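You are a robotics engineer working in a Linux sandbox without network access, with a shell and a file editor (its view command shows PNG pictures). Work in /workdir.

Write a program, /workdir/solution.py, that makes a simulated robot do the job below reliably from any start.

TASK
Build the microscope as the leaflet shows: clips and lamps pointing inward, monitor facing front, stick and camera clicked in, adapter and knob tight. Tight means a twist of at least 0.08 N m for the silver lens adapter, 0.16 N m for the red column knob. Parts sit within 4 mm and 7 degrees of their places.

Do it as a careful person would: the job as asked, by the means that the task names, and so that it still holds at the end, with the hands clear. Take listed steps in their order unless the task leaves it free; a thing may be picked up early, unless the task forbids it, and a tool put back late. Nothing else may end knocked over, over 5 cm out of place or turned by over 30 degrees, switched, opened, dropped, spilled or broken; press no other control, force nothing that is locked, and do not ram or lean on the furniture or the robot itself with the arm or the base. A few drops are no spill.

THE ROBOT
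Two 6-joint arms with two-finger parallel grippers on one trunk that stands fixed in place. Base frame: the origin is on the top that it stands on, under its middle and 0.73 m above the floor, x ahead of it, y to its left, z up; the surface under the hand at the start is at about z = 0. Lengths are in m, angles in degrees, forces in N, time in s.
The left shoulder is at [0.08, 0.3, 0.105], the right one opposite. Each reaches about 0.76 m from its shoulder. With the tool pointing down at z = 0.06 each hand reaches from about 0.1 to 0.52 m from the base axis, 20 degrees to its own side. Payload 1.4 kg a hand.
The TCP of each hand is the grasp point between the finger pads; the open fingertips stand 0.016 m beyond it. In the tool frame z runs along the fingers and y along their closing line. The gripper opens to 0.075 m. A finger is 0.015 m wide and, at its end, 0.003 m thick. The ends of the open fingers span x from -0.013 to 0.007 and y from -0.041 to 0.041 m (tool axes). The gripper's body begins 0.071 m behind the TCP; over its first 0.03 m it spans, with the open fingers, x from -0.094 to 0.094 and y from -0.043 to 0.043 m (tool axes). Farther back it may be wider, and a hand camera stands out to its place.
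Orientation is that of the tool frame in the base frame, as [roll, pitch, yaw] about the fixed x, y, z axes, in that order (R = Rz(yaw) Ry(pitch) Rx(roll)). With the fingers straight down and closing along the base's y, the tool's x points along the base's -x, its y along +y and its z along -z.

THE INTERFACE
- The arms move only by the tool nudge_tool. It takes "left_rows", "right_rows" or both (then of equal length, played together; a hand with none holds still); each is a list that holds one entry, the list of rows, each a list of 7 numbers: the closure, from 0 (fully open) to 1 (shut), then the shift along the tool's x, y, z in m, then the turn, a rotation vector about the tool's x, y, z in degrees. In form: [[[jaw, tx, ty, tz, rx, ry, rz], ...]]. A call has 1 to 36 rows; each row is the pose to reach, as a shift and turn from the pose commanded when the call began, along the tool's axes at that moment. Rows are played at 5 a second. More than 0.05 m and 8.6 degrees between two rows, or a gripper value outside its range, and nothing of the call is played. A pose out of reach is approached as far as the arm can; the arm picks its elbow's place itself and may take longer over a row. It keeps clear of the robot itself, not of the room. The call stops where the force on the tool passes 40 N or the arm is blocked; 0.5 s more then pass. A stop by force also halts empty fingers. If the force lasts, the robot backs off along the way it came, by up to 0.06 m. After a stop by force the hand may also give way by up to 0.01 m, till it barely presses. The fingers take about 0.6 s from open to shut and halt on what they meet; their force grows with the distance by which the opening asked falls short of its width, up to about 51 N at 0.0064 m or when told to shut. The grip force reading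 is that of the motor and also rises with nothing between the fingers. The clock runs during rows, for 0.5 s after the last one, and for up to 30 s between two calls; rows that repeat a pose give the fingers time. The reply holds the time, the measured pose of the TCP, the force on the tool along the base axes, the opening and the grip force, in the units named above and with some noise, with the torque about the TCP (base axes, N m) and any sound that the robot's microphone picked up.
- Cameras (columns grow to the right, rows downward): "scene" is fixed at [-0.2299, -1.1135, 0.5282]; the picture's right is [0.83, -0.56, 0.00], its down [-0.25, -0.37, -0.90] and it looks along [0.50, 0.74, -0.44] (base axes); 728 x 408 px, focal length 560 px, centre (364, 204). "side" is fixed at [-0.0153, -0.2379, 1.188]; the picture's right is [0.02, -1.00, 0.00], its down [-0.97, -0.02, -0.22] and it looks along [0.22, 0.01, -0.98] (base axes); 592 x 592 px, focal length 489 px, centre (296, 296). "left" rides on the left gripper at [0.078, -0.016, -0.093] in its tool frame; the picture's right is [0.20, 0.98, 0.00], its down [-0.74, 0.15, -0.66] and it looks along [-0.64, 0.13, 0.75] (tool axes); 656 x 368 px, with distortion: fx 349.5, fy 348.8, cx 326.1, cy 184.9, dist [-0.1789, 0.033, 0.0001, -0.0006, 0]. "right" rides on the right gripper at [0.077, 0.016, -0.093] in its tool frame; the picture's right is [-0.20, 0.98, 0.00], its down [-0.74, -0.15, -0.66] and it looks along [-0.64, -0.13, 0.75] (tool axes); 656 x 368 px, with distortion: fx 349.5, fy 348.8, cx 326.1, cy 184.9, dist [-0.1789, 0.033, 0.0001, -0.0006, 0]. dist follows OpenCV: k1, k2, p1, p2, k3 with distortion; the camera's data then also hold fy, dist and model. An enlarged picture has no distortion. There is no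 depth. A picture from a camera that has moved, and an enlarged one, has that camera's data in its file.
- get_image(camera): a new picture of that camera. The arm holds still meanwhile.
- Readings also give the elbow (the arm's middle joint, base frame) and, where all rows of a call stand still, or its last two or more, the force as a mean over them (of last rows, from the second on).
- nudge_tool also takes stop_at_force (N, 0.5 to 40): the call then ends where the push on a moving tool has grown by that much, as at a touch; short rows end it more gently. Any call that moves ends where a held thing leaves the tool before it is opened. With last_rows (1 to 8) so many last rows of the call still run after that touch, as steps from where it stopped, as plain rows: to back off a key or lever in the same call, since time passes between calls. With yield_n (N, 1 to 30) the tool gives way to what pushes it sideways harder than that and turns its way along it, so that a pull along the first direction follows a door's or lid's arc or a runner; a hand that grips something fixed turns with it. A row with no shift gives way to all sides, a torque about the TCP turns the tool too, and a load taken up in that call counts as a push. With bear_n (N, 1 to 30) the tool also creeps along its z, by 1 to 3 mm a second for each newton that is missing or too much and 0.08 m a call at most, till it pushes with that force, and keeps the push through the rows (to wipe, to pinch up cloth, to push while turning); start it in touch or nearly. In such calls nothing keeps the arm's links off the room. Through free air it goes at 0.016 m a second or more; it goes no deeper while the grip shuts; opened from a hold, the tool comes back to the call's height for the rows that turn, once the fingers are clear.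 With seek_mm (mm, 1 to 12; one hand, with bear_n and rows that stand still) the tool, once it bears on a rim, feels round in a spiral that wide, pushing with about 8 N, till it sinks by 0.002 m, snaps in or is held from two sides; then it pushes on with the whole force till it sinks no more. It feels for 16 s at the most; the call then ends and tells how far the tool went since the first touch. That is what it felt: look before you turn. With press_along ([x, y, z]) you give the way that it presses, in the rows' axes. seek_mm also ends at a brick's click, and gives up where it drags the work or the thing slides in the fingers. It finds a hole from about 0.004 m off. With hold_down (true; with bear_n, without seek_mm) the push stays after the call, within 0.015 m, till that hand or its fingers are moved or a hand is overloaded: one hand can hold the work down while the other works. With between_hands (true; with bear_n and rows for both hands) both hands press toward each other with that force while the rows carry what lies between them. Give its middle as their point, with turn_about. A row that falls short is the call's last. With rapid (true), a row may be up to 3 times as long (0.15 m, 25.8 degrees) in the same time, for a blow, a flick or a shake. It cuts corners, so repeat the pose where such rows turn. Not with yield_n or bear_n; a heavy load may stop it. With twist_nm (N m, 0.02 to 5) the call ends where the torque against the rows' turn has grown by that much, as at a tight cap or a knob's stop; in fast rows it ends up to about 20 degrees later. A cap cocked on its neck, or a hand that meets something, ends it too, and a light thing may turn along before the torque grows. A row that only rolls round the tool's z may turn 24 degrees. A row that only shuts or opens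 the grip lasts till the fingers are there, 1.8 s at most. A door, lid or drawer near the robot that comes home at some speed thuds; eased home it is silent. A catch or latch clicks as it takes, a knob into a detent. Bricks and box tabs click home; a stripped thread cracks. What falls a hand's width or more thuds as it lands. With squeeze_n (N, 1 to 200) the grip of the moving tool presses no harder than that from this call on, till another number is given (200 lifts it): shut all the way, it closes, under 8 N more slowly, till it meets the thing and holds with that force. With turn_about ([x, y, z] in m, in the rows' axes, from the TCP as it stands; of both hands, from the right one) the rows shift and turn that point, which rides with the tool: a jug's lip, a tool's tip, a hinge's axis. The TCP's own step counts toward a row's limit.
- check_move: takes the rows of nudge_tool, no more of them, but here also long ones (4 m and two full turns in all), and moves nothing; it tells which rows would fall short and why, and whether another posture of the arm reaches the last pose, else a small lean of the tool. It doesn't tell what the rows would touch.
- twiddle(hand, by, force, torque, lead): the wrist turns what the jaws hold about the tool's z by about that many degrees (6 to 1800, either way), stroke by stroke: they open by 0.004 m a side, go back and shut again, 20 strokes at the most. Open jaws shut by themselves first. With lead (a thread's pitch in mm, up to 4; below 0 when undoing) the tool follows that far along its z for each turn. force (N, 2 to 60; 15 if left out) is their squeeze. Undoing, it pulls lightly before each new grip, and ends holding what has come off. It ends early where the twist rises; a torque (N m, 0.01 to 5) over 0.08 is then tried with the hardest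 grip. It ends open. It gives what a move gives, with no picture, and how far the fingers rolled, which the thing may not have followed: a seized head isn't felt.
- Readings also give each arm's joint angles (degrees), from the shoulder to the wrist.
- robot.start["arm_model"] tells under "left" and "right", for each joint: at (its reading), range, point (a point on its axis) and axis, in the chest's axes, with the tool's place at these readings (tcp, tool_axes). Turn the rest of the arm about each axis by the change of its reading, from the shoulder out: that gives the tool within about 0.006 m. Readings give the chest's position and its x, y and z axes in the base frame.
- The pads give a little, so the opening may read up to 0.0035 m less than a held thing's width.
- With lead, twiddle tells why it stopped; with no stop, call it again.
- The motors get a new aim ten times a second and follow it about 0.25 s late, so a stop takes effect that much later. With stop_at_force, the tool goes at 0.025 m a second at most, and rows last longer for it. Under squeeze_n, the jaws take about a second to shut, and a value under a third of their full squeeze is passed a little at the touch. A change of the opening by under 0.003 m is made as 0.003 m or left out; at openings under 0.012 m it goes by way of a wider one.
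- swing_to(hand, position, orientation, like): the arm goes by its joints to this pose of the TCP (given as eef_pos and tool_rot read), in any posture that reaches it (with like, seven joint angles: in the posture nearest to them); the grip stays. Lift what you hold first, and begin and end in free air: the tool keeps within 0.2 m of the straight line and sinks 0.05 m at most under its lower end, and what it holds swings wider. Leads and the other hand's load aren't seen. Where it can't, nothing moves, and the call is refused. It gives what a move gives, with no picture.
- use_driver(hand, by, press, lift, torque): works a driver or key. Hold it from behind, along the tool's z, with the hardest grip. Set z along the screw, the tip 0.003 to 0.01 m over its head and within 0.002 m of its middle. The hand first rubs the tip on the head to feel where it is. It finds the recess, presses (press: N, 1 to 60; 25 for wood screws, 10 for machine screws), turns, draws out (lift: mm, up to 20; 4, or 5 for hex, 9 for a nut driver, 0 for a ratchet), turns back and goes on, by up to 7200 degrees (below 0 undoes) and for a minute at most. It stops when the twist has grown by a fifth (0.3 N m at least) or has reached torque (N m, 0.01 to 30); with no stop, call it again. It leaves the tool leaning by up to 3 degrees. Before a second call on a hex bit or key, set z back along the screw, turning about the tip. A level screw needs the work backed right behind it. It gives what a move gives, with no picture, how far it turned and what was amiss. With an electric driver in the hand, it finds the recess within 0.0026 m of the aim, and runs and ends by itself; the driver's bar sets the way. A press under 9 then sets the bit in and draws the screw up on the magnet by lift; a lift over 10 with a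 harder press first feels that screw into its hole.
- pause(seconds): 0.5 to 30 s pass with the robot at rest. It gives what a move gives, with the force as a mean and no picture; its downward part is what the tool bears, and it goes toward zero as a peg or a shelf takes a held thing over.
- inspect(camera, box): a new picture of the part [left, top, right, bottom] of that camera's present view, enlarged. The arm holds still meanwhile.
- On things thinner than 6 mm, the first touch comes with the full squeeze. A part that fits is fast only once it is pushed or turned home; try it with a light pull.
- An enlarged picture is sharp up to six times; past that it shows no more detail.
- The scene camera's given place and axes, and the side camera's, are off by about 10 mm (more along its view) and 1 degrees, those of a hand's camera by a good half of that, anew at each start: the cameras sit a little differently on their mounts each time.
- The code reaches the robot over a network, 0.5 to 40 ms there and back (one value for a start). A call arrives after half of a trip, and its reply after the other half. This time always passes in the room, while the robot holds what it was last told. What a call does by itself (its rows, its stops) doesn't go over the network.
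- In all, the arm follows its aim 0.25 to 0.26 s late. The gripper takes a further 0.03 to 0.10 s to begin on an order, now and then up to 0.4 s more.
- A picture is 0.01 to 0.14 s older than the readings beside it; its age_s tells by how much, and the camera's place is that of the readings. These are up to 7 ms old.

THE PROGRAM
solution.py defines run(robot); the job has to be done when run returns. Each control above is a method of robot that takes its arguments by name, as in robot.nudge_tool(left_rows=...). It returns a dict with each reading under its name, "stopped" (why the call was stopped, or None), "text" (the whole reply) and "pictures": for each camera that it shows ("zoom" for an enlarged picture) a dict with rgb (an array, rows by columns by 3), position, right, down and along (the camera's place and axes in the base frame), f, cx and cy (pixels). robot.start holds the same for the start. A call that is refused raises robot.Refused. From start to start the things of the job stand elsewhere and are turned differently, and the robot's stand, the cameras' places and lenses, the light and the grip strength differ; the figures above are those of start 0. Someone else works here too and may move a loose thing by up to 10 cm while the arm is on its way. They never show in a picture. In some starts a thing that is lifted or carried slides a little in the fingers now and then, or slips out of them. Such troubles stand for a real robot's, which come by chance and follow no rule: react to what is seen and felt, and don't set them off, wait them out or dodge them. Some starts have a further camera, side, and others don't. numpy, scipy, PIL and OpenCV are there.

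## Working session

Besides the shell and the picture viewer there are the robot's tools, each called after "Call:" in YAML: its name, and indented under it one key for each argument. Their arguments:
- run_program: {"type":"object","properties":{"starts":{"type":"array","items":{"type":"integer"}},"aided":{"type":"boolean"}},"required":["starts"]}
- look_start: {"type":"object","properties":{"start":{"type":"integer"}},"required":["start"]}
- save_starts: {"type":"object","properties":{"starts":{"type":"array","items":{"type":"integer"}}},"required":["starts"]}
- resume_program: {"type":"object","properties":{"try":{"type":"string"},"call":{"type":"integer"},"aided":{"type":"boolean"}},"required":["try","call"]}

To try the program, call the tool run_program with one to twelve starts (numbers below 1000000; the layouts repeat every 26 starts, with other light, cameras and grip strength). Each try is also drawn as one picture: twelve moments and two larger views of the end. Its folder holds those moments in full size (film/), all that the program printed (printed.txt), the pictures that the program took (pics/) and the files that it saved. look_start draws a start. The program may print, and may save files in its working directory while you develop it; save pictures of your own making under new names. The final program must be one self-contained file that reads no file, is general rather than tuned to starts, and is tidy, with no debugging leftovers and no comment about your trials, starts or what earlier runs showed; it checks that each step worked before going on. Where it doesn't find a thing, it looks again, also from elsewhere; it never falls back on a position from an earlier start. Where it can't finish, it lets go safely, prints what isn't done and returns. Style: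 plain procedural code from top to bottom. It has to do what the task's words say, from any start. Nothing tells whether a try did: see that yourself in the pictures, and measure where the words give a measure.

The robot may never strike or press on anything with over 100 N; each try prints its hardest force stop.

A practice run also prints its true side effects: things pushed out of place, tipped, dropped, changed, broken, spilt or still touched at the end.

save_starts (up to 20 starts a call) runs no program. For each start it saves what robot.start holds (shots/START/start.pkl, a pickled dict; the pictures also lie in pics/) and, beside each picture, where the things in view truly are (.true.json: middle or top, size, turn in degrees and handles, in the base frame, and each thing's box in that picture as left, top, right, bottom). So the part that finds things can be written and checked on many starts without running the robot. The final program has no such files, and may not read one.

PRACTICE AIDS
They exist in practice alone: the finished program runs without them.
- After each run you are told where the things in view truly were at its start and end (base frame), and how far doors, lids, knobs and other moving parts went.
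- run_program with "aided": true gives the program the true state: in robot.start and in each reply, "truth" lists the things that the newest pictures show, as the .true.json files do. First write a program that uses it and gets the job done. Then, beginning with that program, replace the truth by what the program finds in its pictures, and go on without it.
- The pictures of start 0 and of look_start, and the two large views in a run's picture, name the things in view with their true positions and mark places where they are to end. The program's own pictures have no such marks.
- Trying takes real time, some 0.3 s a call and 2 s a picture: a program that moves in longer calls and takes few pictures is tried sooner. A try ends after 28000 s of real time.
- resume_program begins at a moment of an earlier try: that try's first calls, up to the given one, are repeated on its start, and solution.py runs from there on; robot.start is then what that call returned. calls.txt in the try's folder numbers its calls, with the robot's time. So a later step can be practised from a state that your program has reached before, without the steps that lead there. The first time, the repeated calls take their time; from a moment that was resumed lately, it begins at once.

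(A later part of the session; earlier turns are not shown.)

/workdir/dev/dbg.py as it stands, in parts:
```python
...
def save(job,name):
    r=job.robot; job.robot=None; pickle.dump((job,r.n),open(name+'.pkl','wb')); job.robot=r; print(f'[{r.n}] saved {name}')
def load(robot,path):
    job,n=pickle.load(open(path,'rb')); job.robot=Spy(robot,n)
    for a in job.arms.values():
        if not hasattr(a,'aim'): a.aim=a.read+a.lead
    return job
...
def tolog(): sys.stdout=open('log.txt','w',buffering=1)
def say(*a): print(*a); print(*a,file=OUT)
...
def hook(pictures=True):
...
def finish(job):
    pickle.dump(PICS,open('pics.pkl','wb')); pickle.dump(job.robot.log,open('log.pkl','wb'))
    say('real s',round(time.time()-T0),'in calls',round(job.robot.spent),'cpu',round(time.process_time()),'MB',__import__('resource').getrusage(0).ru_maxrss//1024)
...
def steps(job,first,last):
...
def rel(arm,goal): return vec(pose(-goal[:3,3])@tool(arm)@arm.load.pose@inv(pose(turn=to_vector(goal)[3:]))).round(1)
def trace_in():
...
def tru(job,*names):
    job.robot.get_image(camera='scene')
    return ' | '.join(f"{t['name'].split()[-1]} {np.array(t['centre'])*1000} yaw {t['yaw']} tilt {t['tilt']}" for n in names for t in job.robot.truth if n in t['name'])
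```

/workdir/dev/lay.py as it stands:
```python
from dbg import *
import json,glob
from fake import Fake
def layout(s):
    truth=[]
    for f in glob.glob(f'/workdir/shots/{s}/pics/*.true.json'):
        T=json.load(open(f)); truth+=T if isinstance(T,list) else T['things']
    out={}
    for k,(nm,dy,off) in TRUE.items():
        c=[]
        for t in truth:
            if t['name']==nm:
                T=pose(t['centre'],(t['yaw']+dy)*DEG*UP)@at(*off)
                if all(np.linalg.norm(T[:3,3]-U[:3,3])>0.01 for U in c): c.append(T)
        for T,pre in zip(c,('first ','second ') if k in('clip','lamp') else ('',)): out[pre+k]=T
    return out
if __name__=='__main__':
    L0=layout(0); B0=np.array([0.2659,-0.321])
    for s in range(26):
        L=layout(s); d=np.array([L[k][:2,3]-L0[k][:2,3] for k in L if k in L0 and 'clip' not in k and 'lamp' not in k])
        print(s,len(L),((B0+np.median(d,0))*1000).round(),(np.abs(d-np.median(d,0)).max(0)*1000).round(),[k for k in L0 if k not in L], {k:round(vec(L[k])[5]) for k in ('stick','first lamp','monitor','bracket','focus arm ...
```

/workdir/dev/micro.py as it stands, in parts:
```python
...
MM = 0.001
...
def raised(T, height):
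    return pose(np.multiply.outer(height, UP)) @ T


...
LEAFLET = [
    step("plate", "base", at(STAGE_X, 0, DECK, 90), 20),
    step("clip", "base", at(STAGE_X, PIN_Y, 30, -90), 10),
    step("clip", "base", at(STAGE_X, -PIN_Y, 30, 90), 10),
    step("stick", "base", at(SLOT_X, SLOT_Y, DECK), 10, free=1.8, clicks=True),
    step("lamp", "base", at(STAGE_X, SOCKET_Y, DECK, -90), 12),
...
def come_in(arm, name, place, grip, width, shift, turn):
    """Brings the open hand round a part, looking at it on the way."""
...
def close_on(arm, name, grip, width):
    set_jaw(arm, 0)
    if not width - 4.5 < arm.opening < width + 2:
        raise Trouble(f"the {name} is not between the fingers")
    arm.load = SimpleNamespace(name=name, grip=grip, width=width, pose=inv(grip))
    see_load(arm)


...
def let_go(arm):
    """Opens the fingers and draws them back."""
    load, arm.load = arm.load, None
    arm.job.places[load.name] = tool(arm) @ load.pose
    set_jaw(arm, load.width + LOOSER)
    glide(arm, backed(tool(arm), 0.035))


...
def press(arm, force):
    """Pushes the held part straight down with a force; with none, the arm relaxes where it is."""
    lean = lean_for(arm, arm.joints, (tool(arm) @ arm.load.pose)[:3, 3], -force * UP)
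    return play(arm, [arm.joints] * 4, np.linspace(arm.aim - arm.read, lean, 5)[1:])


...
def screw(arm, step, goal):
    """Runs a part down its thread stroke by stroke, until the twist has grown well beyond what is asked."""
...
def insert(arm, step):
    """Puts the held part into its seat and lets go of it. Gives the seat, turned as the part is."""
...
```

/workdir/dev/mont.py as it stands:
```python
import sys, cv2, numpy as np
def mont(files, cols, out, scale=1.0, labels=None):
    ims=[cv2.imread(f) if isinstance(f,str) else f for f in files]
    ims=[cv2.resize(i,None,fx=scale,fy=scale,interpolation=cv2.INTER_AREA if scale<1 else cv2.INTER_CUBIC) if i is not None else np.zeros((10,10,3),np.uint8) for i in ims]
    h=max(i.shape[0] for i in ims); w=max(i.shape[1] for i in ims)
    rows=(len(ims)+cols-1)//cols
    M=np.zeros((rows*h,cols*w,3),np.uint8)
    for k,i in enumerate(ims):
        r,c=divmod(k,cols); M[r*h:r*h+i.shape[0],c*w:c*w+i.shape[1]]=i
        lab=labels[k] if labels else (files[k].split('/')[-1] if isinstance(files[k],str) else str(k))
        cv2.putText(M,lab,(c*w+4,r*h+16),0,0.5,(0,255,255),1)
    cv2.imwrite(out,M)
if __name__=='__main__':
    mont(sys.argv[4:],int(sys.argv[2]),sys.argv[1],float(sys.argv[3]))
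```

```bash
cd /workdir; grep -n twist runs/024_start0/log.txt | sed 's/| *$//' | cut -c1-170 | awk 'NR%1==0' | head -150
```

```text
1:   [687] twist 0.149 [  0.2  -0.    7.3  -0.1  -0.2 -39.4] [-0.6, -1.9, -0.4] knob [ 334. -320.  205.] yaw -49.0 tilt 0
2:   [689] twist 0.078 [  0.4  -0.5   7.2  -0.2  -0.3 -74.3] [0.6, -0.1, 1.7] knob [ 334. -320.  205.] yaw -83.0 tilt 0
3:   [695] twist 0.124 [ 0.4  0.1  7.1 -0.2 -0.1  0.8] [1.2, -0.6, 3.9] knob [ 334. -320.  205.] yaw -124.0 tilt 0
4:   [697] twist 0.104 [  0.7  -0.    6.9  -0.5  -0.2 -39.3] [-1.6, -0.4, 1.2] knob [ 334. -320.  205.] yaw -165.0 tilt 0
5:   [699] twist 0.118 [  0.8  -0.6   6.8  -0.5  -0.2 -73.5] [-1.3, -2.1, 1.2] knob [ 334. -320.  204.] yaw 160.0 tilt 0
6:   [705] twist 0.088 [ 1.   0.3  5.3 -0.1 -0.1  1.2] [1.2, 1.0, 2.8] knob [ 334. -320.  204.] yaw 122.0 tilt 0
7:   [707] twist 0.108 [  1.   -0.4   5.   -0.2   0.1 -39.1] [-2.9, -1.3, 0.6] knob [ 334. -320.  204.] yaw 82.0 tilt 0
8:   [709] twist 0.074 [  0.9  -1.2   5.1  -0.4   0.  -73.7] [-0.1, -2.1, 0.7] knob [ 334. -320.  204.] yaw 47.0 tilt 0
9:   [715] twist 0.055 [0.2 0.4 5.4 0.  0.1 0.6] [1.7, -0.8, 4.6] knob [ 334. -320.  204.] yaw 9.0 tilt 0
10:   [717] twist 0.091 [  0.2  -0.2   5.1  -0.1  -0.2 -39.2] [-2.1, -1.8, -0.4] knob [ 334. -320.  204.] yaw -30.0 tilt 0
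11:   [719] twist 0.092 [  0.7  -0.1   4.9  -0.    0.2 -74.7] [0.2, -1.5, 0.2] knob [ 334. -320.  204.] yaw -65.0 tilt 0
12:   [725] twist 0.121 [ 0.4  0.5  4.1  0.1 -0.1  0.6] [2.5, -2.1, 3.2] knob [ 334. -320.  204.] yaw -105.0 tilt 0
13:   [727] twist 0.093 [  0.5  -0.5   3.6  -0.1   0.  -39. ] [-1.2, -0.3, 0.4] knob [ 334. -320.  203.] yaw -144.0 tilt 0
14:   [729] twist 0.086 [  0.6  -0.8   3.5  -0.1   0.2 -74.4] [-1.6, -0.7, 1.1] knob [ 334. -320.  203.] yaw -179.0 tilt 0
15:   [735] twist 0.123 [0.6 0.4 2.7 0.1 0.1 1. ] [2.3, -0.1, 2.9] knob [ 334. -320.  203.] yaw 141.0 tilt 0
16:   [737] twist 0.044 [  0.5  -0.1   2.4   0.    0.  -38.8] [-0.7, -0.8, 0.2] knob [ 334. -320.  203.] yaw 101.0 tilt 0
17:   [739] twist 0.076 [  0.8  -0.8   2.4  -0.1  -0.1 -74.1] [-1.3, -1.5, 0.0] knob [ 334. -320.  203.] yaw 66.0 tilt 0
18:   [745] twist 0.157 [-0.4  0.1  2.6 -0.  -0.   0.8] [1.5, -1.0, 4.6] knob [ 334. -320.  203.] yaw 26.0 tilt 0
19:   [747] twist 0.137 [ -0.3   0.1   2.4  -0.2   0.  -39.1] [-1.7, -0.8, 0.9] knob [ 334. -320.  203.] yaw -14.0 tilt 0
20:   [749] twist 0.075 [  0.2  -0.    2.4  -0.3   0.1 -74. ] [-0.3, -1.6, -0.1] knob [ 334. -320.  202.] yaw -49.0 tilt 0
21:   [755] twist 0.089 [-0.6  0.2  1.8 -0.   0.3  1. ] [1.7, 0.6, 3.5] knob [ 334. -320.  202.] yaw -89.0 tilt 0
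22:   [757] twist 0.119 [-0.6  0.3  1.7  0.1 -0.1 -7.1] [2.5, -1.4, 5.5] knob [ 334. -320.  202.] yaw -97.0 tilt 0
23:   [759] twist 0.126 [ -0.6   0.3   1.3   0.    0.1 -15.8] [1.6, -1.3, 5.6] knob [ 334. -320.  202.] yaw -106.0 tilt 0
24:   [761] twist 0.091 [ -0.9   0.6   1.4   0.    0.2 -23.6] [-2.2, -1.7, 1.3] knob [ 334. -320.  202.] yaw -114.0 tilt 0
25:   [763] twist 0.114 [ -0.8   0.3   1.5   0.1   0.3 -31.6] [-3.2, 0.2, -0.5] knob [ 334. -320.  202.] yaw -122.0 tilt 0
26:   [765] twist 0.086 [ -0.2   0.4   1.5   0.    0.2 -39.2] [-1.3, -0.7, 1.5] knob [ 334. -320.  202.] yaw -129.0 tilt 0
27:   [767] twist 0.082 [ -0.1   0.4   1.5   0.1   0.2 -47.2] [-0.6, 0.0, 1.4] knob [ 334. -320.  202.] yaw -137.0 tilt 0
28:   [769] twist 0.113 [ -0.    0.2   1.4  -0.    0.1 -55.3] [-2.4, -1.6, 0.7] knob [ 334. -320.  202.] yaw -146.0 tilt 0
29:   [771] twist 0.088 [ -0.    0.3   1.4  -0.    0.3 -63.6] [-3.2, -2.2, -0.3] knob [ 334. -320.  202.] yaw -154.0 tilt 0
30:   [773] twist 0.068 [  0.2   0.3   1.3   0.2   0.1 -71.2] [-1.0, -1.5, 1.8] knob [ 334. -320.  202.] yaw -162.0 tilt 0
31:   [775] twist 0.075 [  0.1   0.7   1.2   0.2   0.2 -74.6] [-2.5, -1.7, 0.1] knob [ 334. -320.  202.] yaw -165.0 tilt 0
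32:   [781] twist 0.093 [ 0.2  0.4  1.6  0.3 -0.2 32.5] [2.5, -1.9, 6.6] knob [ 334. -320.  202.] yaw -172.0 tilt 0
33:   [783] twist 0.060 [ 0.1  0.3  1.6  0.1 -0.  24.4] [1.7, -1.7, 4.3] knob [ 334. -320.  202.] yaw 180.0 tilt 0
34:   [785] twist 0.159 [-0.   0.4  1.4  0.2 -0.  16.5] [1.1, -1.8, 5.8] knob [ 334. -320.  202.] yaw 172.0 tilt 0
35:   [787] twist 0.105 [-0.1  0.2  1.4  0.2 -0.1  8.5] [0.9, -0.7, 5.0] knob [ 334. -320.  202.] yaw 164.0 tilt 0
36:   [789] twist 0.119 [-0.2  0.2  1.2  0.2 -0.2  0.7] [1.3, -1.7, 4.2] knob [ 334. -320.  202.] yaw 157.0 tilt 0
37:   [791] twist 0.151 [-0.2  0.2  1.2  0.1  0.  -7.6] [2.1, -2.0, 5.3] knob [ 334. -320.  202.] yaw 149.0 tilt 0
38:   [793] twist 0.083 [ -0.1   0.3   1.4   0.    0.1 -15.5] [2.3, -0.8, 4.3] knob [ 334. -320.  202.] yaw 141.0 tilt 0
39:   [795] twist 0.097 [ -0.2   0.3   1.2   0.    0.2 -23.2] [0.9, -1.6, 3.6] knob [ 334. -320.  202.] yaw 133.0 tilt 0
40:   [797] twist 0.112 [ -0.1   0.    1.    0.    0.3 -31.2] [-3.4, 0.4, 0.0] knob [ 334. -320.  202.] yaw 125.0 tilt 0
41:   [799] twist 0.137 [ -0.2   0.1   1.1   0.    0.  -39.4] [-1.1, -1.2, 0.5] knob [ 334. -320.  202.] yaw 117.0 tilt 0
42:   [801] twist 0.064 [ -0.2   0.1   1.1  -0.1  -0.  -47.2] [-1.3, -0.1, 1.8] knob [ 334. -320.  202.] yaw 109.0 tilt 0
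43:   [803] twist 0.095 [  0.1  -0.1   1.2  -0.1   0.3 -54.9] [-1.0, -0.6, 1.5] knob [ 334. -320.  202.] yaw 102.0 tilt 0
44:   [805] twist 0.044 [  0.2   0.1   1.   -0.1   0.1 -63.1] [-0.1, -1.1, 0.8] knob [ 334. -320.  202.] yaw 94.0 tilt 0
45:   [807] twist 0.089 [  0.2  -0.8   1.   -0.2  -0.  -71. ] [-4.4, -2.5, 0.7] knob [ 334. -320.  202.] yaw 86.0 tilt 0
46:   [809] twist 0.126 [  0.5   0.2   1.   -0.    0.  -74. ] [-0.8, -1.2, 3.1] knob [ 334. -320.  202.] yaw 83.0 tilt 0
47:   [815] twist 0.097 [ 0.2 -0.   0.4  0.3 -0.  32.8] [1.2, -0.9, 4.3] knob [ 334. -320.  202.] yaw 77.0 tilt 0
48:   [817] twist 0.100 [ 0.3  0.3  0.4  0.2 -0.2 24.4] [1.2, -2.0, 5.3] knob [ 334. -320.  202.] yaw 69.0 tilt 0
49:   [819] twist 0.111 [ 0.1  0.4  0.4  0.1  0.1 16.8] [1.9, -2.0, 5.6] knob [ 334. -320.  202.] yaw 61.0 tilt 0
50:   [821] twist 0.099 [ 0.2  0.4  0.3  0.1 -0.   8.5] [-0.5, -2.5, 3.1] knob [ 334. -320.  202.] yaw 53.0 tilt 0
51:   [823] twist 0.100 [ 0.1  0.1  0.4  0.2 -0.   0.4] [0.7, 0.3, 1.8] knob [ 334. -320.  202.] yaw 45.0 tilt 0
52:   [825] twist 0.113 [ 0.2  0.1  0.3  0.  -0.  -7.3] [0.5, -0.6, 5.2] knob [ 334. -320.  202.] yaw 38.0 tilt 0
53:   [827] twist 0.135 [  0.2   0.1   0.2  -0.   -0.  -15.2] [1.9, -1.0, 5.5] knob [ 334. -320.  202.] yaw 30.0 tilt 0
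54:   [829] twist 0.116 [  0.1   0.4  -0.1   0.    0.1 -23.6] [-2.5, -0.9, -0.3] knob [ 334. -320.  201.] yaw 22.0 tilt 0
55:   [831] twist 0.143 [  0.    0.3   0.   -0.1   0.3 -31.5] [0.3, -0.8, 2.9] knob [ 334. -320.  201.] yaw 14.0 tilt 0
56:   [833] twist 0.088 [  0.1  -0.3  -0.   -0.2   0.3 -39.2] [-2.9, -0.8, 0.7] knob [ 334. -320.  201.] yaw 7.0 tilt 0
57:   [835] twist 0.115 [  0.2  -0.3  -0.   -0.1   0.3 -47.3] [-1.8, -0.3, 0.4] knob [ 334. -320.  201.] yaw -1.0 tilt 0
58:   [837] twist 0.111 [  0.    0.3   0.2   0.    0.2 -55.2] [-1.3, -1.9, 1.2] knob [ 334. -320.  201.] yaw -9.0 tilt 0
59:   [839] twist 0.095 [  0.2   0.3   0.1   0.    0.1 -63.1] [-0.8, -0.7, 1.0] knob [ 334. -320.  201.] yaw -16.0 tilt 0
60:   [841] twist 0.085 [  0.3  -0.   -0.3   0.1   0.5 -71.2] [-0.9, -0.7, 0.1] knob [ 334. -320.  201.] yaw -24.0 tilt 0
61:   [843] twist 0.068 [  0.3   0.1  -0.3   0.1   0.4 -74.5] [-1.1, -1.9, 1.0] knob [ 334. -320.  201.] yaw -28.0 tilt 0
62:   [849] twist 0.104 [-0.2 -0.6  0.3  0.1  0.  32.8] [1.9, -1.8, 4.8] knob [ 334. -320.  201.] yaw -35.0 tilt 0
63:   [851] twist 0.077 [-0.4 -0.3  0.1  0.1  0.3 24.6] [0.6, -1.4, 4.4] knob [ 334. -320.  201.] yaw -43.0 tilt 0
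64:   [853] twist 0.100 [-0.5 -0.   0.2  0.1  0.3 16.6] [0.5, -2.0, 4.7] knob [ 334. -320.  201.] yaw -51.0 tilt 0
65:   [855] twist 0.078 [-0.7 -0.1  0.1  0.1  0.3  9. ] [0.8, -1.3, 6.0] knob [ 334. -320.  201.] yaw -58.0 tilt 0
66:   [857] twist 0.100 [-0.8 -0.3  0.2  0.2  0.2  0.6] [-0.5, -0.2, 2.4] knob [ 334. -320.  201.] yaw -66.0 tilt 0
67:   [859] twist 0.071 [-0.9 -0.2  0.   0.2  0.2 -7.1] [1.0, 0.0, 4.1] knob [ 334. -320.  201.] yaw -74.0 tilt 0
68:   [861] twist 0.127 [ -1.   -0.   -0.1   0.2   0.2 -15. ] [0.6, -1.2, 2.1] knob [ 334. -320.  201.] yaw -82.0 tilt 0
69:   [863] twist 0.106 [ -0.8   0.2  -0.3   0.1   0.2 -23.1] [-1.3, -0.9, 3.8] knob [ 334. -320.  201.] yaw -90.0 tilt 0
70:   [865] twist 0.138 [ -0.9   0.2  -0.2   0.    0.5 -31.3] [-1.1, -1.2, 4.7] knob [ 334. -320.  201.] yaw -98.0 tilt 0
71:   [867] twist 0.138 [ -0.8   0.   -0.3   0.    0.6 -39. ] [-2.5, -0.8, 1.9] knob [ 334. -320.  201.] yaw -106.0 tilt 0
72:   [869] twist 0.135 [ -0.5   0.2  -0.2   0.    0.6 -47.1] [-1.3, -0.4, 2.2] knob [ 334. -320.  201.] yaw -114.0 tilt 0
73:   [871] twist 0.077 [ -0.6   0.6  -0.2  -0.    0.5 -55.2] [-1.3, -0.6, 1.9] knob [ 334. -320.  201.] yaw -122.0 tilt 0
74:   [873] twist 0.116 [ -0.3   0.6  -0.2   0.1   0.6 -63. ] [-2.2, -2.2, 0.2] knob [ 334. -320.  201.] yaw -130.0 tilt 0
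75:   [875] twist 0.137 [  0.    0.4  -0.3   0.2   0.7 -71.2] [-3.4, -1.5, -0.1] knob [ 334. -320.  201.] yaw -138.0 tilt 0
76:   [877] twist 0.068 [  0.1   0.8  -0.3   0.3   0.6 -74.4] [-1.3, -1.0, 3.6] knob [ 334. -320.  201.] yaw -141.0 tilt 0
77:   [883] twist 0.065 [ 1.  -0.   0.4 -0.1 -0.2 32.8] [0.9, -0.9, 5.4] knob [ 334. -320.  201.] yaw -152.0 tilt 0
78:   [885] twist 0.098 [ 0.9  0.2  0.4 -0.  -0.1 24.8] [2.4, -0.5, 6.1] knob [ 334. -320.  201.] yaw -160.0 tilt 0
79:   [887] twist 0.097 [ 0.8  0.2  0.2  0.  -0.2 17. ] [3.0, 0.0, 6.3] knob [ 334. -320.  201.] yaw -168.0 tilt 0
80:   [889] twist 0.096 [0.8 0.3 0.1 0.1 0.1 8.8] [0.1, -1.7, 4.5] knob [ 334. -320.  201.] yaw -176.0 tilt 0
81:   [891] twist 0.145 [ 0.6 -0.3  0.1  0.2  0.2  1.2] [0.5, -1.0, 5.1] knob [ 334. -320.  201.] yaw 176.0 tilt 0
82:   [893] twist 0.136 [ 0.7 -0.1  0.3  0.1  0.2 -7. ] [2.2, -1.0, 5.1] knob [ 334. -320.  201.] yaw 168.0 tilt 0
83:   [895] twist 0.129 [  0.4   0.1  -0.2   0.    0.2 -15.4] [-0.1, -2.2, 3.7] knob [ 334. -320.  201.] yaw 160.0 tilt 0
84:   [897] twist 0.131 [  0.3  -0.1  -0.3   0.    0.2 -23. ] [1.0, -0.4, 2.8] knob [ 334. -320.  201.] yaw 152.0 tilt 0
85:   [899] twist 0.094 [  0.6  -0.1  -0.3   0.    0.2 -31.2] [-2.1, -0.4, -0.8] knob [ 334. -320.  201.] yaw 144.0 tilt 0
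86:   [901] twist 0.068 [  0.7  -0.2  -0.3  -0.2   0.2 -39.7] [-2.5, -1.3, 0.6] knob [ 334. -320.  201.] yaw 135.0 tilt 0
87:   [903] twist 0.105 [  0.6  -0.3  -0.2  -0.1   0.2 -47.3] [-0.7, -1.0, 1.2] knob [ 334. -320.  201.] yaw 128.0 tilt 0
88:   [905] twist 0.098 [  0.6  -0.3  -0.3  -0.1   0.2 -55.6] [-1.5, -1.6, 1.4] knob [ 334. -320.  201.] yaw 119.0 tilt 0
89:   [907] twist 0.121 [  0.9  -0.5  -0.2  -0.    0.2 -63.1] [-2.9, -1.2, 0.4] knob [ 334. -320.  201.] yaw 112.0 tilt 0
90:   [909] twist 0.127 [  1.1  -0.5  -0.2  -0.1   0.2 -71.6] [-1.2, -1.8, 0.6] knob [ 334. -320.  201.] yaw 104.0 tilt 0
91:   [911] twist 0.068 [  1.   -0.7  -0.3  -0.1   0.1 -74. ] [-1.5, -2.1, 2.6] knob [ 334. -320.  201.] yaw 101.0 tilt 0
92:   [917] twist 0.130 [ 0.3 -0.4  0.2  0.1 -0.2 33.2] [0.0, 0.0, 4.1] knob [ 334. -320.  200.] yaw 91.0 tilt 0
93:   [919] twist 0.153 [ 0.4  0.2  0.2  0.1 -0.  24.8] [2.6, -1.8, 5.6] knob [ 334. -320.  200.] yaw 83.0 tilt 0
94:   [921] twist 0.112 [ 0.3 -0.2  0.2 -0.  -0.1 17.1] [2.3, -1.5, 5.4] knob [ 334. -320.  200.] yaw 75.0 tilt 0
95:   [923] twist 0.117 [ 0.2 -0.4  0.1  0.1  0.   9.2] [1.9, -0.5, 5.1] knob [ 334. -320.  200.] yaw 67.0 tilt 0
96:   [925] twist 0.095 [ 0.4 -0.2  0.3  0.   0.   1. ] [2.4, -0.3, 5.4] knob [ 334. -320.  200.] yaw 59.0 tilt 0
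97:   [927] twist 0.118 [ 0.1  0.   0.   0.   0.1 -7. ] [1.8, -1.6, 5.5] knob [ 334. -320.  200.] yaw 51.0 tilt 0
98:   [929] twist 0.068 [  0.   -0.1  -0.1  -0.    0.2 -15.5] [0.5, 0.5, 4.1] knob [ 334. -320.  200.] yaw 42.0 tilt 0
99:   [931] twist 0.130 [  0.1  -0.3  -0.3  -0.    0.1 -23.3] [-1.3, 0.0, 1.2] knob [ 334. -320.  200.] yaw 35.0 tilt 0
100:   [933] twist 0.107 [  0.3  -0.1  -0.2  -0.1   0.2 -31.2] [-2.1, -1.2, 0.9] knob [ 334. -320.  200.] yaw 27.0 tilt 0
101:   [935] twist 0.124 [  0.3  -0.4  -0.2  -0.1   0.3 -39.1] [-3.0, 0.0, -0.2] knob [ 334. -320.  200.] yaw 19.0 tilt 0
102:   [937] twist 0.116 [  0.4  -0.2  -0.1  -0.    0.2 -47. ] [-0.7, -1.2, 1.2] knob [ 334. -320.  200.] yaw 11.0 tilt 0
103:   [939] twist 0.091 [  0.6  -0.1  -0.1  -0.    0.4 -55.9] [-2.4, -1.7, -0.9] knob [ 334. -320.  200.] yaw 1.0 tilt 0
104:   [941] twist 0.073 [  0.7  -0.1  -0.1   0.    0.4 -64.1] [-1.8, -3.1, -0.4] knob [ 334. -320.  200.] yaw -7.0 tilt 0
105:   [943] twist 0.110 [  0.8  -0.1  -0.2   0.1   0.2 -71. ] [-2.0, -1.9, 1.8] knob [ 334. -320.  200.] yaw -14.0 tilt 0
106:   [945] twist 0.106 [  0.8  -0.   -0.2   0.2   0.3 -74.4] [-1.1, -1.4, 0.5] knob [ 334. -320.  200.] yaw -17.0 tilt 0
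107:   [951] twist 0.069 [ 0.9  0.1  0.2  0.  -0.4 32.7] [-1.1, -1.2, 3.9] knob [ 334. -320.  200.] yaw -25.0 tilt 0
108:   [953] twist 0.129 [ 0.9  0.2  0.2 -0.  -0.2 25.2] [1.6, -1.7, 3.8] knob [ 334. -320.  200.] yaw -32.0 tilt 0
109:   [955] twist 0.096 [ 0.8  0.1  0.2 -0.2  0.  16.9] [1.3, -1.1, 4.9] knob [ 334. -320.  200.] yaw -40.0 tilt 0
110:   [957] twist 0.083 [ 0.9 -0.2  0.3 -0.  -0.1  9.1] [1.6, 0.1, 5.1] knob [ 334. -320.  200.] yaw -48.0 tilt 0
111:   [959] twist 0.114 [ 0.9 -0.4  0.3 -0.1 -0.2  0.8] [1.3, -0.4, 5.1] knob [ 334. -320.  200.] yaw -56.0 tilt 0
112:   [961] twist 0.081 [ 1.  -0.1  0.4  0.  -0.3 -7.1] [2.3, 0.2, 5.7] knob [ 334. -320.  200.] yaw -64.0 tilt 0
113:   [963] twist 0.100 [  1.   -0.2   0.3  -0.1  -0.1 -15.2] [2.8, 0.3, 6.6] knob [ 334. -320.  200.] yaw -73.0 tilt 0
114:   [965] twist 0.104 [  1.   -0.4   0.1  -0.1  -0.  -23.4] [-2.7, -1.0, -0.3] knob [ 334. -320.  200.] yaw -81.0 tilt 0
115:   [967] twist 0.102 [  1.   -0.6   0.1  -0.2   0.2 -31.2] [-0.2, -0.5, 2.8] knob [ 334. -320.  200.] yaw -89.0 tilt 0
116:   [969] twist 0.070 [  0.9  -0.6   0.   -0.2  -0.1 -39.1] [-1.3, 0.4, 0.8] knob [ 334. -320.  200.] yaw -96.0 tilt 0
117:   [971] twist 0.122 [  1.   -0.8  -0.   -0.2  -0.  -47. ] [-1.3, -0.1, 1.2] knob [ 334. -320.  200.] yaw -104.0 tilt 0
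118:   [973] twist 0.074 [  0.9  -0.9  -0.1  -0.3   0.  -54.9] [-1.4, -0.6, 0.6] knob [ 334. -320.  200.] yaw -112.0 tilt 0
119:   [975] twist 0.105 [  1.1  -0.9  -0.1  -0.3   0.  -63.3] [-0.9, -1.6, 0.4] knob [ 334. -320.  200.] yaw -121.0 tilt 0
120:   [977] twist 0.105 [  1.2  -1.   -0.1  -0.2  -0.1 -70.7] [-1.2, -1.2, 1.1] knob [ 334. -320.  200.] yaw -128.0 tilt 0
121:   [979] twist 0.113 [  1.2  -1.   -0.1  -0.1   0.1 -74.2] [-0.8, -0.8, 0.5] knob [ 334. -320.  200.] yaw -131.0 tilt 0
122:   [985] twist 0.083 [ 1.4  0.5  0.4  0.  -0.1 32.6] [3.6, -1.5, 6.0] knob [ 335. -320.  200.] yaw -135.0 tilt 0
123:   [987] twist 0.059 [ 1.4  0.5  0.2 -0.  -0.1 24.8] [1.9, -2.1, 6.1] knob [ 335. -320.  200.] yaw -143.0 tilt 0
124:   [989] twist 0.089 [ 1.4  0.4  0.2  0.1 -0.1 16.7] [-2.1, -1.6, 2.8] knob [ 335. -320.  200.] yaw -151.0 tilt 0
125:   [991] twist 0.120 [ 1.8  0.   0.2  0.2 -0.3  8.9] [2.1, -2.4, 6.1] knob [ 335. -320.  200.] yaw -159.0 tilt 0
126:   [993] twist 0.104 [ 1.9 -0.1  0.1  0.  -0.2  0.9] [0.7, -1.0, 4.2] knob [ 335. -320.  200.] yaw -167.0 tilt 0
127:   [995] twist 0.116 [ 1.6 -0.   0.  -0.  -0.2 -7.2] [0.3, -1.8, 2.4] knob [ 335. -320.  200.] yaw -175.0 tilt 0
128:   [997] twist 0.097 [  1.5  -0.5  -0.   -0.1  -0.1 -15.1] [1.2, 1.2, 2.6] knob [ 335. -320.  200.] yaw 178.0 tilt 0
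129:   [999] twist 0.111 [  1.4  -0.5  -0.   -0.2  -0.1 -23.2] [2.6, -0.3, 2.2] knob [ 335. -320.  200.] yaw 169.0 tilt 0
130:   [1001] twist 0.122 [  1.4  -0.7  -0.1  -0.3   0.1 -31. ] [0.5, -0.6, 2.4] knob [ 335. -320.  199.] yaw 162.0 tilt 0
131:   [1003] twist 0.085 [  1.5  -0.7   0.1  -0.2  -0.2 -39.6] [-0.5, -1.7, 0.0] knob [ 335. -320.  199.] yaw 153.0 tilt 0
132:   [1005] twist 0.084 [  1.5  -1.    0.   -0.3  -0.1 -47.2] [-1.8, -0.6, 1.1] knob [ 335. -320.  199.] yaw 146.0 tilt 0
133:   [1007] twist 0.094 [  1.6  -1.3   0.1  -0.3  -0.3 -55.2] [-1.5, -0.6, 1.3] knob [ 335. -320.  199.] yaw 138.0 tilt 0
134:   [1009] twist 0.097 [  1.7  -1.5   0.1  -0.3  -0.3 -63.2] [-2.3, -1.7, 0.1] knob [ 335. -320.  199.] yaw 130.0 tilt 0
135:   [1011] twist 0.114 [  1.5  -1.2  -0.2  -0.4  -0.1 -70.9] [-1.1, -1.4, 0.5] knob [ 335. -320.  199.] yaw 122.0 tilt 0
136:   [1013] twist 0.042 [  1.5  -1.3  -0.2  -0.5  -0.1 -74.1] [-0.2, -1.0, 0.9] knob [ 335. -320.  199.] yaw 119.0 tilt 0
137:   [1019] twist 0.082 [ 1.2 -0.1  0.3  0.1 -0.3 32.3] [2.3, -2.1, 6.9] knob [ 335. -320.  199.] yaw 111.0 tilt 0
138:   [1021] twist 0.128 [ 1.1 -0.2  0.3  0.1 -0.1 25. ] [1.3, -1.5, 4.6] knob [ 335. -320.  199.] yaw 104.0 tilt 0
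139:   [1023] twist 0.058 [ 0.9 -0.4  0.2  0.  -0.2 16.7] [2.4, -0.3, 5.7] knob [ 335. -320.  199.] yaw 96.0 tilt 0
140:   [1025] twist 0.103 [ 0.9 -0.4  0.1  0.2 -0.1  8.7] [-1.5, -2.0, 5.5] knob [ 335. -320.  199.] yaw 88.0 tilt 0
141:   [1027] twist 0.122 [ 0.9 -0.1  0.   0.   0.1  0.8] [3.7, -1.9, 6.0] knob [ 335. -320.  199.] yaw 80.0 tilt 0
142:   [1029] twist 0.144 [ 1.  -0.4  0.   0.   0.1 -7.1] [1.4, -0.6, 4.0] knob [ 335. -320.  199.] yaw 72.0 tilt 0
143:   [1031] twist 0.084 [  0.9  -0.2   0.   -0.    0.1 -15.6] [0.6, -0.9, 5.4] knob [ 335. -320.  199.] yaw 64.0 tilt 0
144:   [1033] twist 0.116 [  0.8  -0.3  -0.   -0.    0.1 -23.8] [0.5, -1.7, 2.5] knob [ 335. -320.  199.] yaw 56.0 tilt 0
145:   [1035] twist 0.104 [  0.9  -0.7   0.   -0.1   0.  -31.6] [-2.7, -0.7, 0.1] knob [ 335. -320.  199.] yaw 48.0 tilt 0
146:   [1037] twist 0.096 [  1.   -0.7   0.1  -0.1   0.2 -39.2] [-0.7, -1.6, 2.0] knob [ 335. -320.  199.] yaw 41.0 tilt 0
147:   [1039] twist 0.025 [  1.   -0.6  -0.   -0.   -0.1 -47.4] [-0.8, -1.1, 0.3] knob [ 335. -320.  199.] yaw 32.0 tilt 0
148:   [1041] twist 0.057 [  1.2  -0.7   0.   -0.1  -0.  -55.5] [-0.8, -2.0, 1.6] knob [ 335. -320.  199.] yaw 24.0 tilt 0
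149:   [1043] twist 0.138 [  1.1  -0.6  -0.2  -0.1  -0.  -63.1] [-2.1, -1.1, -0.1] knob [ 335. -320.  199.] yaw 17.0 tilt 0
```

View /workdir/runs/024_start0/film.png

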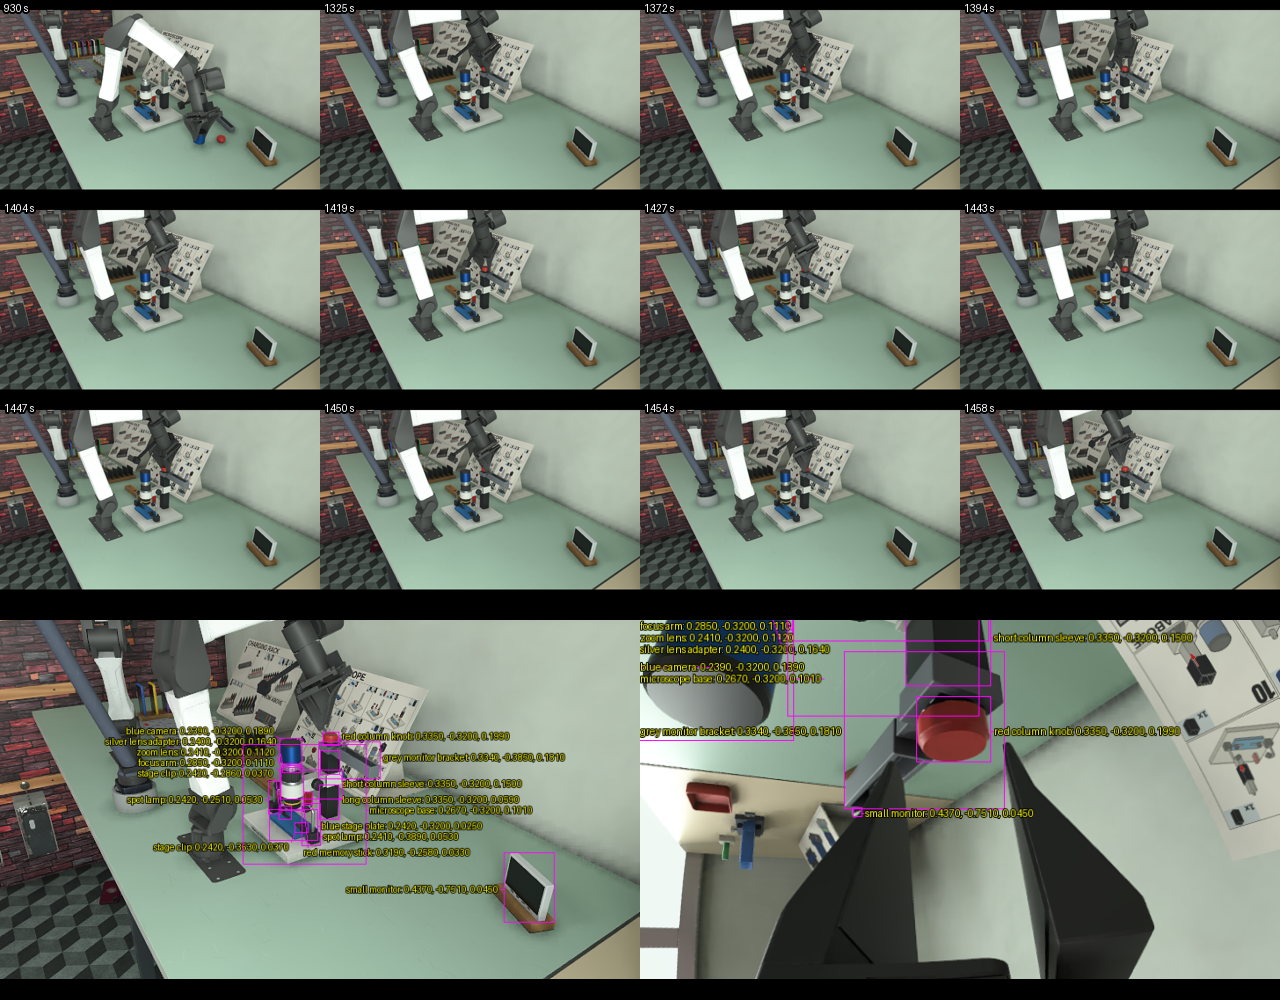

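```bash
cd /workdir; tail -3 runs/024_start0/calls.txt; tail -4 runs/024_start0/log.txt; cat > solution.py <<'E'
import sys; sys.path.insert(0,'/workdir/dev')
from dbg import *
def run(robot):
    hook(); tolog(); old,_=pickle.load(open('/workdir/runs/023_start0/engaged13.pkl','rb')); job=load(robot,'/workdir/runs/024_start0/done13.pkl')
    try:
        trace_in(); m.TRU=0
        step=LEAFLET[13]; arm=job.arms['right']; ld=old.arms['right'].load; goal=old.goal
        m.come_in(arm,'knob',raised(goal,2*MM),raised(ld.grip,2*MM),ld.width,1,0.3); m.close_on(arm,'knob',raised(ld.grip,2*MM),ld.width); print(rel(arm,goal))
        step.thread=(350,0.16,4)
        say(m.screw(arm,step,raised(goal,1*MM))); say(tru(job,'knob','bracket'))
        m.press(arm,0); m.let_go(arm); job.places['knob']=job.places['base']@step.seat
        say(tru(job,'knob','bracket')); save(job,'done13')
        steps(job,14,15); say(tru(job,'monitor','bracket'))
    except Exception: traceback.print_exc(file=OUT)
    finish(job)
E
```

```text
1047 1456.6 s nudge_tool
1048 1457.9 s nudge_tool
1049 1458.0 s get_image
knob [ 335. -320.  199.] yaw 17.0 tilt 0 | bracket [ 332. -385.  183.] yaw -92.0 tilt 1
knob [ 335. -320.  199.] yaw 17.0 tilt 0 | bracket [ 334. -385.  181.] yaw -90.0 tilt 3
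[1049] saved done13
real s 942 in calls 745 cpu 4 MB 109
```

Call:
resume_program:
  try: "024_start0"
  call: 1049
  aided: true

```text
start 0: the program ran to its end; ended at 1536 s after 51 calls; force stops 0; side effects: none; picture: runs/025_start0/film.png
truly, at the start (base frame, m): blue stage plate middle [0.241, -0.112, 0.005], turned -90.0 degrees; stage clip middle [0.267, -0.005, 0.007], turned -101.0 degrees; spot lamp middle [0.328, -0.021, 0.051], turned -1.0 degrees; stage clip middle [0.163, -0.121, 0.007], turned -60.0 degrees; spot lamp middle [0.327, -0.081, 0.051], turned -1.0 degrees; long column sleeve middle [0.4, -0.169, 0.039], turned -115.0 degrees; short column sleeve middle [0.404, -0.058, 0.023], turned -120.0 degrees; focus arm middle [0.263, -0.52, 0.014], turned -96.0 degrees; zoom lens middle [0.191, -0.606, 0.046], turned -68.0 degrees; grey monitor bracket middle [0.483, -0.525, 0.011], turned -105.0 degrees; small monitor middle [0.437, -0.751, 0.045], turned -110.0 degrees; red memory stick middle [0.315, -0.139, 0.031], turned -91.0 degrees; silver lens adapter middle [0.248, -0.691, 0.012], turned -97.0 degrees; blue camera middle [0.295, -0.603, 0.021], turned -63.0 degrees; red column knob middle [0.381, -0.621, 0.009], turned -113.0 degrees; white dock middle [0.36, 0.295, 0.026], turned -90.0 degrees
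truly, at the end (base frame, m): blue stage plate middle [0.242, -0.32, 0.025], turned 90.0 degrees; stage clip middle [0.242, -0.353, 0.037], turned 90.0 degrees; spot lamp middle [0.241, -0.389, 0.053], turned 90.0 degrees; stage clip middle [0.242, -0.286, 0.037], turned -87.0 degrees; spot lamp middle [0.242, -0.251, 0.053], turned -90.0 degrees; long column sleeve middle [0.335, -0.32, 0.059], turned -90.0 degrees; short column sleeve middle [0.335, -0.321, 0.149], turned -90.0 degrees; focus arm middle [0.285, -0.32, 0.111], turned -90.0 degrees; zoom lens middle [0.241, -0.32, 0.112], turned 36.0 degrees; grey monitor bracket middle [0.333, -0.385, 0.183], turned -91.0 degrees; small monitor middle [0.437, -0.751, 0.045], turned -110.0 degrees; red memory stick middle [0.319, -0.258, 0.033], turned -90.0 degrees; silver lens adapter middle [0.24, -0.32, 0.164], turned 22.0 degrees; blue camera middle [0.239, -0.32, 0.189], turned 10.0 degrees; red column knob middle [0.335, -0.32, 0.198], turned -10.0 degrees; microscope base middle [0.267, -0.32, 0.101], turned -90.0 degrees
True
knob [ 335. -320.  198.] yaw -10.0 tilt 0 | bracket [ 333. -385.  183.] yaw -91.0 tilt 1
Traceback (most recent call last):
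  File "solution.py", line 11, in run
    m.press(arm,0); m.let_go(arm); job.places['knob']=job.places['base']@step.seat
                    ~~~~~~~~^^^^^
  File "/workdir/dev/micro.py", line 1332, in let_go
    glide(arm, backed(tool(arm), 0.035))
    ~~~~~^^^^^^^^^^^^^^^^^^^^^^^^^^^^^^^
  File "/workdir/dev/micro.py", line 549, in glide
    play_freely(arm, straight_line(arm, goal, step))
                     ~~~~~~~~~~~~~^^^^^^^^^^^^^^^^^
  File "/workdir/dev/micro.py", line 542, in straight_line
    raise Trouble("the arm cannot reach that far")
micro.Trouble: the arm cannot reach that far
real s 734 in calls 123 cpu 2 MB 168
```

```bash
cd /workdir; cut -c1-170 runs/025_start0/log.txt
```

```text
   [1052] r knob 0.56 d=[-1.7 -0.7  0.5  0.   0.1 -0.1] err=[ 0.2 -1.   0.7] tilt=[-0.   0.1] yaw=0.0
   [1054] r knob 0.58 d=[ 1.1 -0.2 -0.5  0.1  0.   0.1] err=[0.2 0.1 0.2] tilt=[0.1 0.1] yaw=0.0
   [1058] r knob 0.58 d=[ 0.4  0.1  1.4 -0.  -0.2  0. ] err=[ 0.3  0.2 -0. ] tilt=[0.2 0.1] yaw=0.0
   [1058] r knob 0.58 d=[ 0.4  0.1  1.4 -0.  -0.2  0. ] err=[ 0.3  0.2 -0. ] tilt=[0.2 0.1] yaw=0.0
   [1058] close_on r tool [ 330.5  -321.39  209.01] q [ -7. -14.  10. -24. -11. -20.] F [0.1, -0.6, 2.3] M [-0.03, 0.03, 0.0] open 29.6 t 1467.3
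[ 1.2 -0.2  1.8 -0.2  0.2  0.4]
   [1059] twist 0.091 [  1.3  -0.5   0.4  -0.4  -0.  -39.6] [-3.2, -1.6, 0.4]
   [1060] twist 0.044 [  1.8  -0.9   0.3  -0.5  -0.3 -73.8] [-0.6, -1.4, 2.3]
   [1065] twist 0.123 [ 1.2 -0.  -1.9 -0.1  0.6  0.4] [4.1, -1.9, 4.8]
   [1066] twist 0.097 [  1.   -0.8  -2.   -0.    0.2 -39.6] [-1.5, -1.4, 0.5]
   [1067] twist 0.072 [  1.7  -1.   -2.   -0.1   0.3 -75. ] [-2.8, -2.2, -0.1]
   [1072] twist 0.140 [ 2.5 -0.  -0.6  0.3 -0.   0.5] [-0.5, -0.4, 2.5]
   [1073] twist 0.092 [  2.7  -1.2  -0.9   0.    0.  -39.7] [0.2, -1.1, -0.1]
   [1074] twist 0.135 [  2.6  -1.6  -1.    0.    0.2 -48. ] [-0.6, -2.3, -0.5]
   [1075] twist 0.149 [  2.5  -1.6  -1.   -0.2   0.2 -56.3] [-3.2, -2.8, -0.7]
   [1076] twist 0.035 [  2.4  -1.8  -1.    0.1   0.1 -63.3] [-1.4, -2.2, 0.9]
   [1077] twist 0.089 [  2.3  -2.1  -0.9  -0.1   0.2 -72.4] [-3.3, -2.9, 0.7]
   [1078] twist 0.107 [  2.2  -2.1  -1.   -0.1   0.2 -75. ] [-2.6, -3.3, -0.4]
   [1083] twist 0.129 [ 1.6  0.4  0.3  0.   0.2 32.2] [2.3, -0.7, 5.6]
   [1084] twist 0.110 [ 1.6  0.1  0.2  0.1  0.1 24.6] [2.5, -0.4, 5.5]
   [1085] twist 0.088 [ 1.6  0.2  0.   0.2  0.2 16.5] [1.9, -1.0, 5.0]
   [1086] twist 0.085 [ 1.6 -0.  -0.3  0.2  0.2  8.7] [0.8, -1.1, 3.8]
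   [1087] twist 0.096 [ 1.6 -0.5 -0.3  0.3  0.   0.3] [3.0, 0.2, 7.5]
   [1088] twist 0.098 [ 1.6 -0.5 -0.1  0.2 -0.  -7.6] [2.3, -1.3, 5.5]
   [1089] twist 0.124 [  1.7  -0.6  -0.1   0.2   0.  -15.5] [0.7, -1.0, 4.8]
   [1090] twist 0.205 [  1.5  -0.5  -0.3   0.2   0.  -23.2] [-1.3, -1.4, 0.9]
   [1091] twist 0.294 [  1.5  -0.7  -0.4  -0.1   0.  -31.1] [-0.9, -3.9, 1.2]
   [1092] twist 0.309 [  1.6  -0.9  -0.3  -0.    0.2 -38.6] [-2.4, -2.1, -0.1]
   [1093] twist 0.439 [  1.9  -1.1  -0.4  -0.4   0.4 -46.1] [-1.4, -2.9, 1.2]
   [1094] twist 0.272 [  3.   -2.3  -0.4  -0.2  -0.1 -55.1] [0.5, -2.6, 2.7]
   [1095] twist 0.700 [  3.8  -3.5  -0.6  -1.1  -0.1 -61.2] [-2.1, -3.7, -0.4]
   [1096] twist 0.885 [  3.   -2.8  -0.6  -1.2   0.2 -68.9] [-3.5, -5.2, -0.8]
   [1097] twist 0.695 [  2.2  -2.   -0.6  -1.1   0.4 -72.4] [-1.2, -5.2, -0.1]
True
knob [ 335. -320.  198.] yaw -10.0 tilt 0 | bracket [ 333. -385.  183.] yaw -91.0 tilt 1
real s 734 in calls 123 cpu 2 MB 168
```

```bash
cd /workdir
cat dev/p1.py; cat dev/fake.py; cat dev/sub.py; ls shots | head -40; ls shots/0
```

```text
from lay import *
BASES=pickle.load(open('/workdir/dev/bases.pkl','rb'))
def scene(s):
    job=begin(Spy(Fake(s))); del job.places['anything']; L=layout(s); job.places['base']=job.places['surroundings']=BASES[s]
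    lamps=sorted((L['first lamp'],L['second lamp']),key=lambda T:T[1,3]); L['first lamp'],L['second lamp']=lamps
    job.places.update(L); job.places['holder']=lamps[0]@at(z=-18); job.places['stand']=L['monitor']@at(z=-5)
    for a in job.arms.values(): a.joints=PARKED[a.hand]
    return job
def words(p):
    tilt=lambda g:np.degrees(np.arctan2(g[2,0],-g[2,2]))
    return f'{p.arm.hand[0]}{-tilt(p.grip):+.0f}'+(f'>{p.receiver.arm.hand[0]}{-tilt(p.receiver.grip):+.0f}' if p.receiver else '')+('_' if p.rest is not None else '')
if __name__=='__main__':
  for s in map(int,sys.argv[1:]):
    job=scene(s); t=time.time(); line=f'{s:2d} '; done=[]
    for kind,parent,seat,depth,turn in LEAFLET:
        goal=job.places[parent]@seat; a=(goal,depth*MM,45 if kind in('adapter','knob') else 0)
        p,name=min(((plan_moves(job,n,*a),n) for n in list(job.places) if kind_of(n)==kind and n not in done),key=lambda c:c[0].cost); done.append(name)
        line+=f'{kind[:3]} {p.cost:.1f} {words(p)}'
        if p.rest is not None and np.isfinite(p.cost): job.places[name]=p.rest; line+=words(plan_moves(job,name,*a))
        line+='|'; job.places[name]=goal
    print(line,round(time.time()-t),flush=True)
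from dbg import *
class Fake:
    Refused=Exception
    def __init__(s,n):
        s.start=pickle.load(open(f'/workdir/shots/{n}/start.pkl','rb')); s.r=dict(s.start)
    def nudge_tool(s,**kw):
        for h in SHOULDERS:
            if h+'_rows' in kw:
                rows=np.array(kw[h+'_rows'][0]); T=pose(rows[:,1:4],rows[:,4:]*DEG); D=to_vector(inv(np.concatenate([[np.eye(4)],T[:-1]]))@T)
                assert len(rows)<=36 and np.linalg.norm(D[:,:3],axis=1).max()<0.05 and np.linalg.norm(D[:,3:],axis=1).max()<8.6*DEG,D
                T=read_pose(s.r,h)@T[-1]; s.r[h+'_eef_pos']=T[:3,3]; s.r[h+'_tool_rot']=Rotation.from_matrix(T[:3,:3]).as_euler('xyz',degrees=True); s.r[h+'_opening']=0.075*(1-rows[-1,0])
        return dict(s.r,text='')
if __name__=='__main__':
  for n in (0,1,5,20):
    job=begin(Spy(Fake(n))); t=time.time()
    for arm in job.arms.values(): rise(arm)
    for arm in job.arms.values():
        make_room(arm); o=viewpoints(arm,np.array([0.35,0.1*np.sign(SHOULDERS[arm.hand][1]),0]),0.35,0.55); travel(arm,o[0]); print(len(o),time.time()-t)
    for y in (-0.25,0.1,-0.08):
        arm=nearer_arm(job,np.array([0.28,y,0])); print(arm.hand,len(viewpoints(arm,np.array([0.28,y,0]),0.3,0.48)))
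    del job.places['anything']; job.places['base']=job.places['surroundings']=job.places['loose parts']=at(260,-310)
    for arm in job.arms.values():
        make_room(arm); o=viewpoints(arm,np.array([0.27,-0.31,0.04]),0.24,0.44); print(arm.hand,len(o),o.std(0)/DEG,time.time()-t)
        for q in o[:5]: travel(arm,q)
    print(time.time()-t,job.robot.n)
def sub(p,*pairs):
    p='/workdir/'+p; s=open(p).read()
    for a,b in pairs:
        assert a in s,(p,a); s=s.replace(a,b)
    open(p,'w').write(s)
def between(p,a,b,new):
    """replace text from marker a up to (not including) marker b"""
    p='/workdir/'+p; s=open(p).read(); i=s.index(a); j=s.index(b,i+1) if b else len(s)
    open(p,'w').write(s[:i]+new+s[j:])
0
1
10
11
12
13
14
15
16
17
18
19
2
20
21
22
23
24
25
3
4
5
6
7
8
9
pics
start.pkl
```

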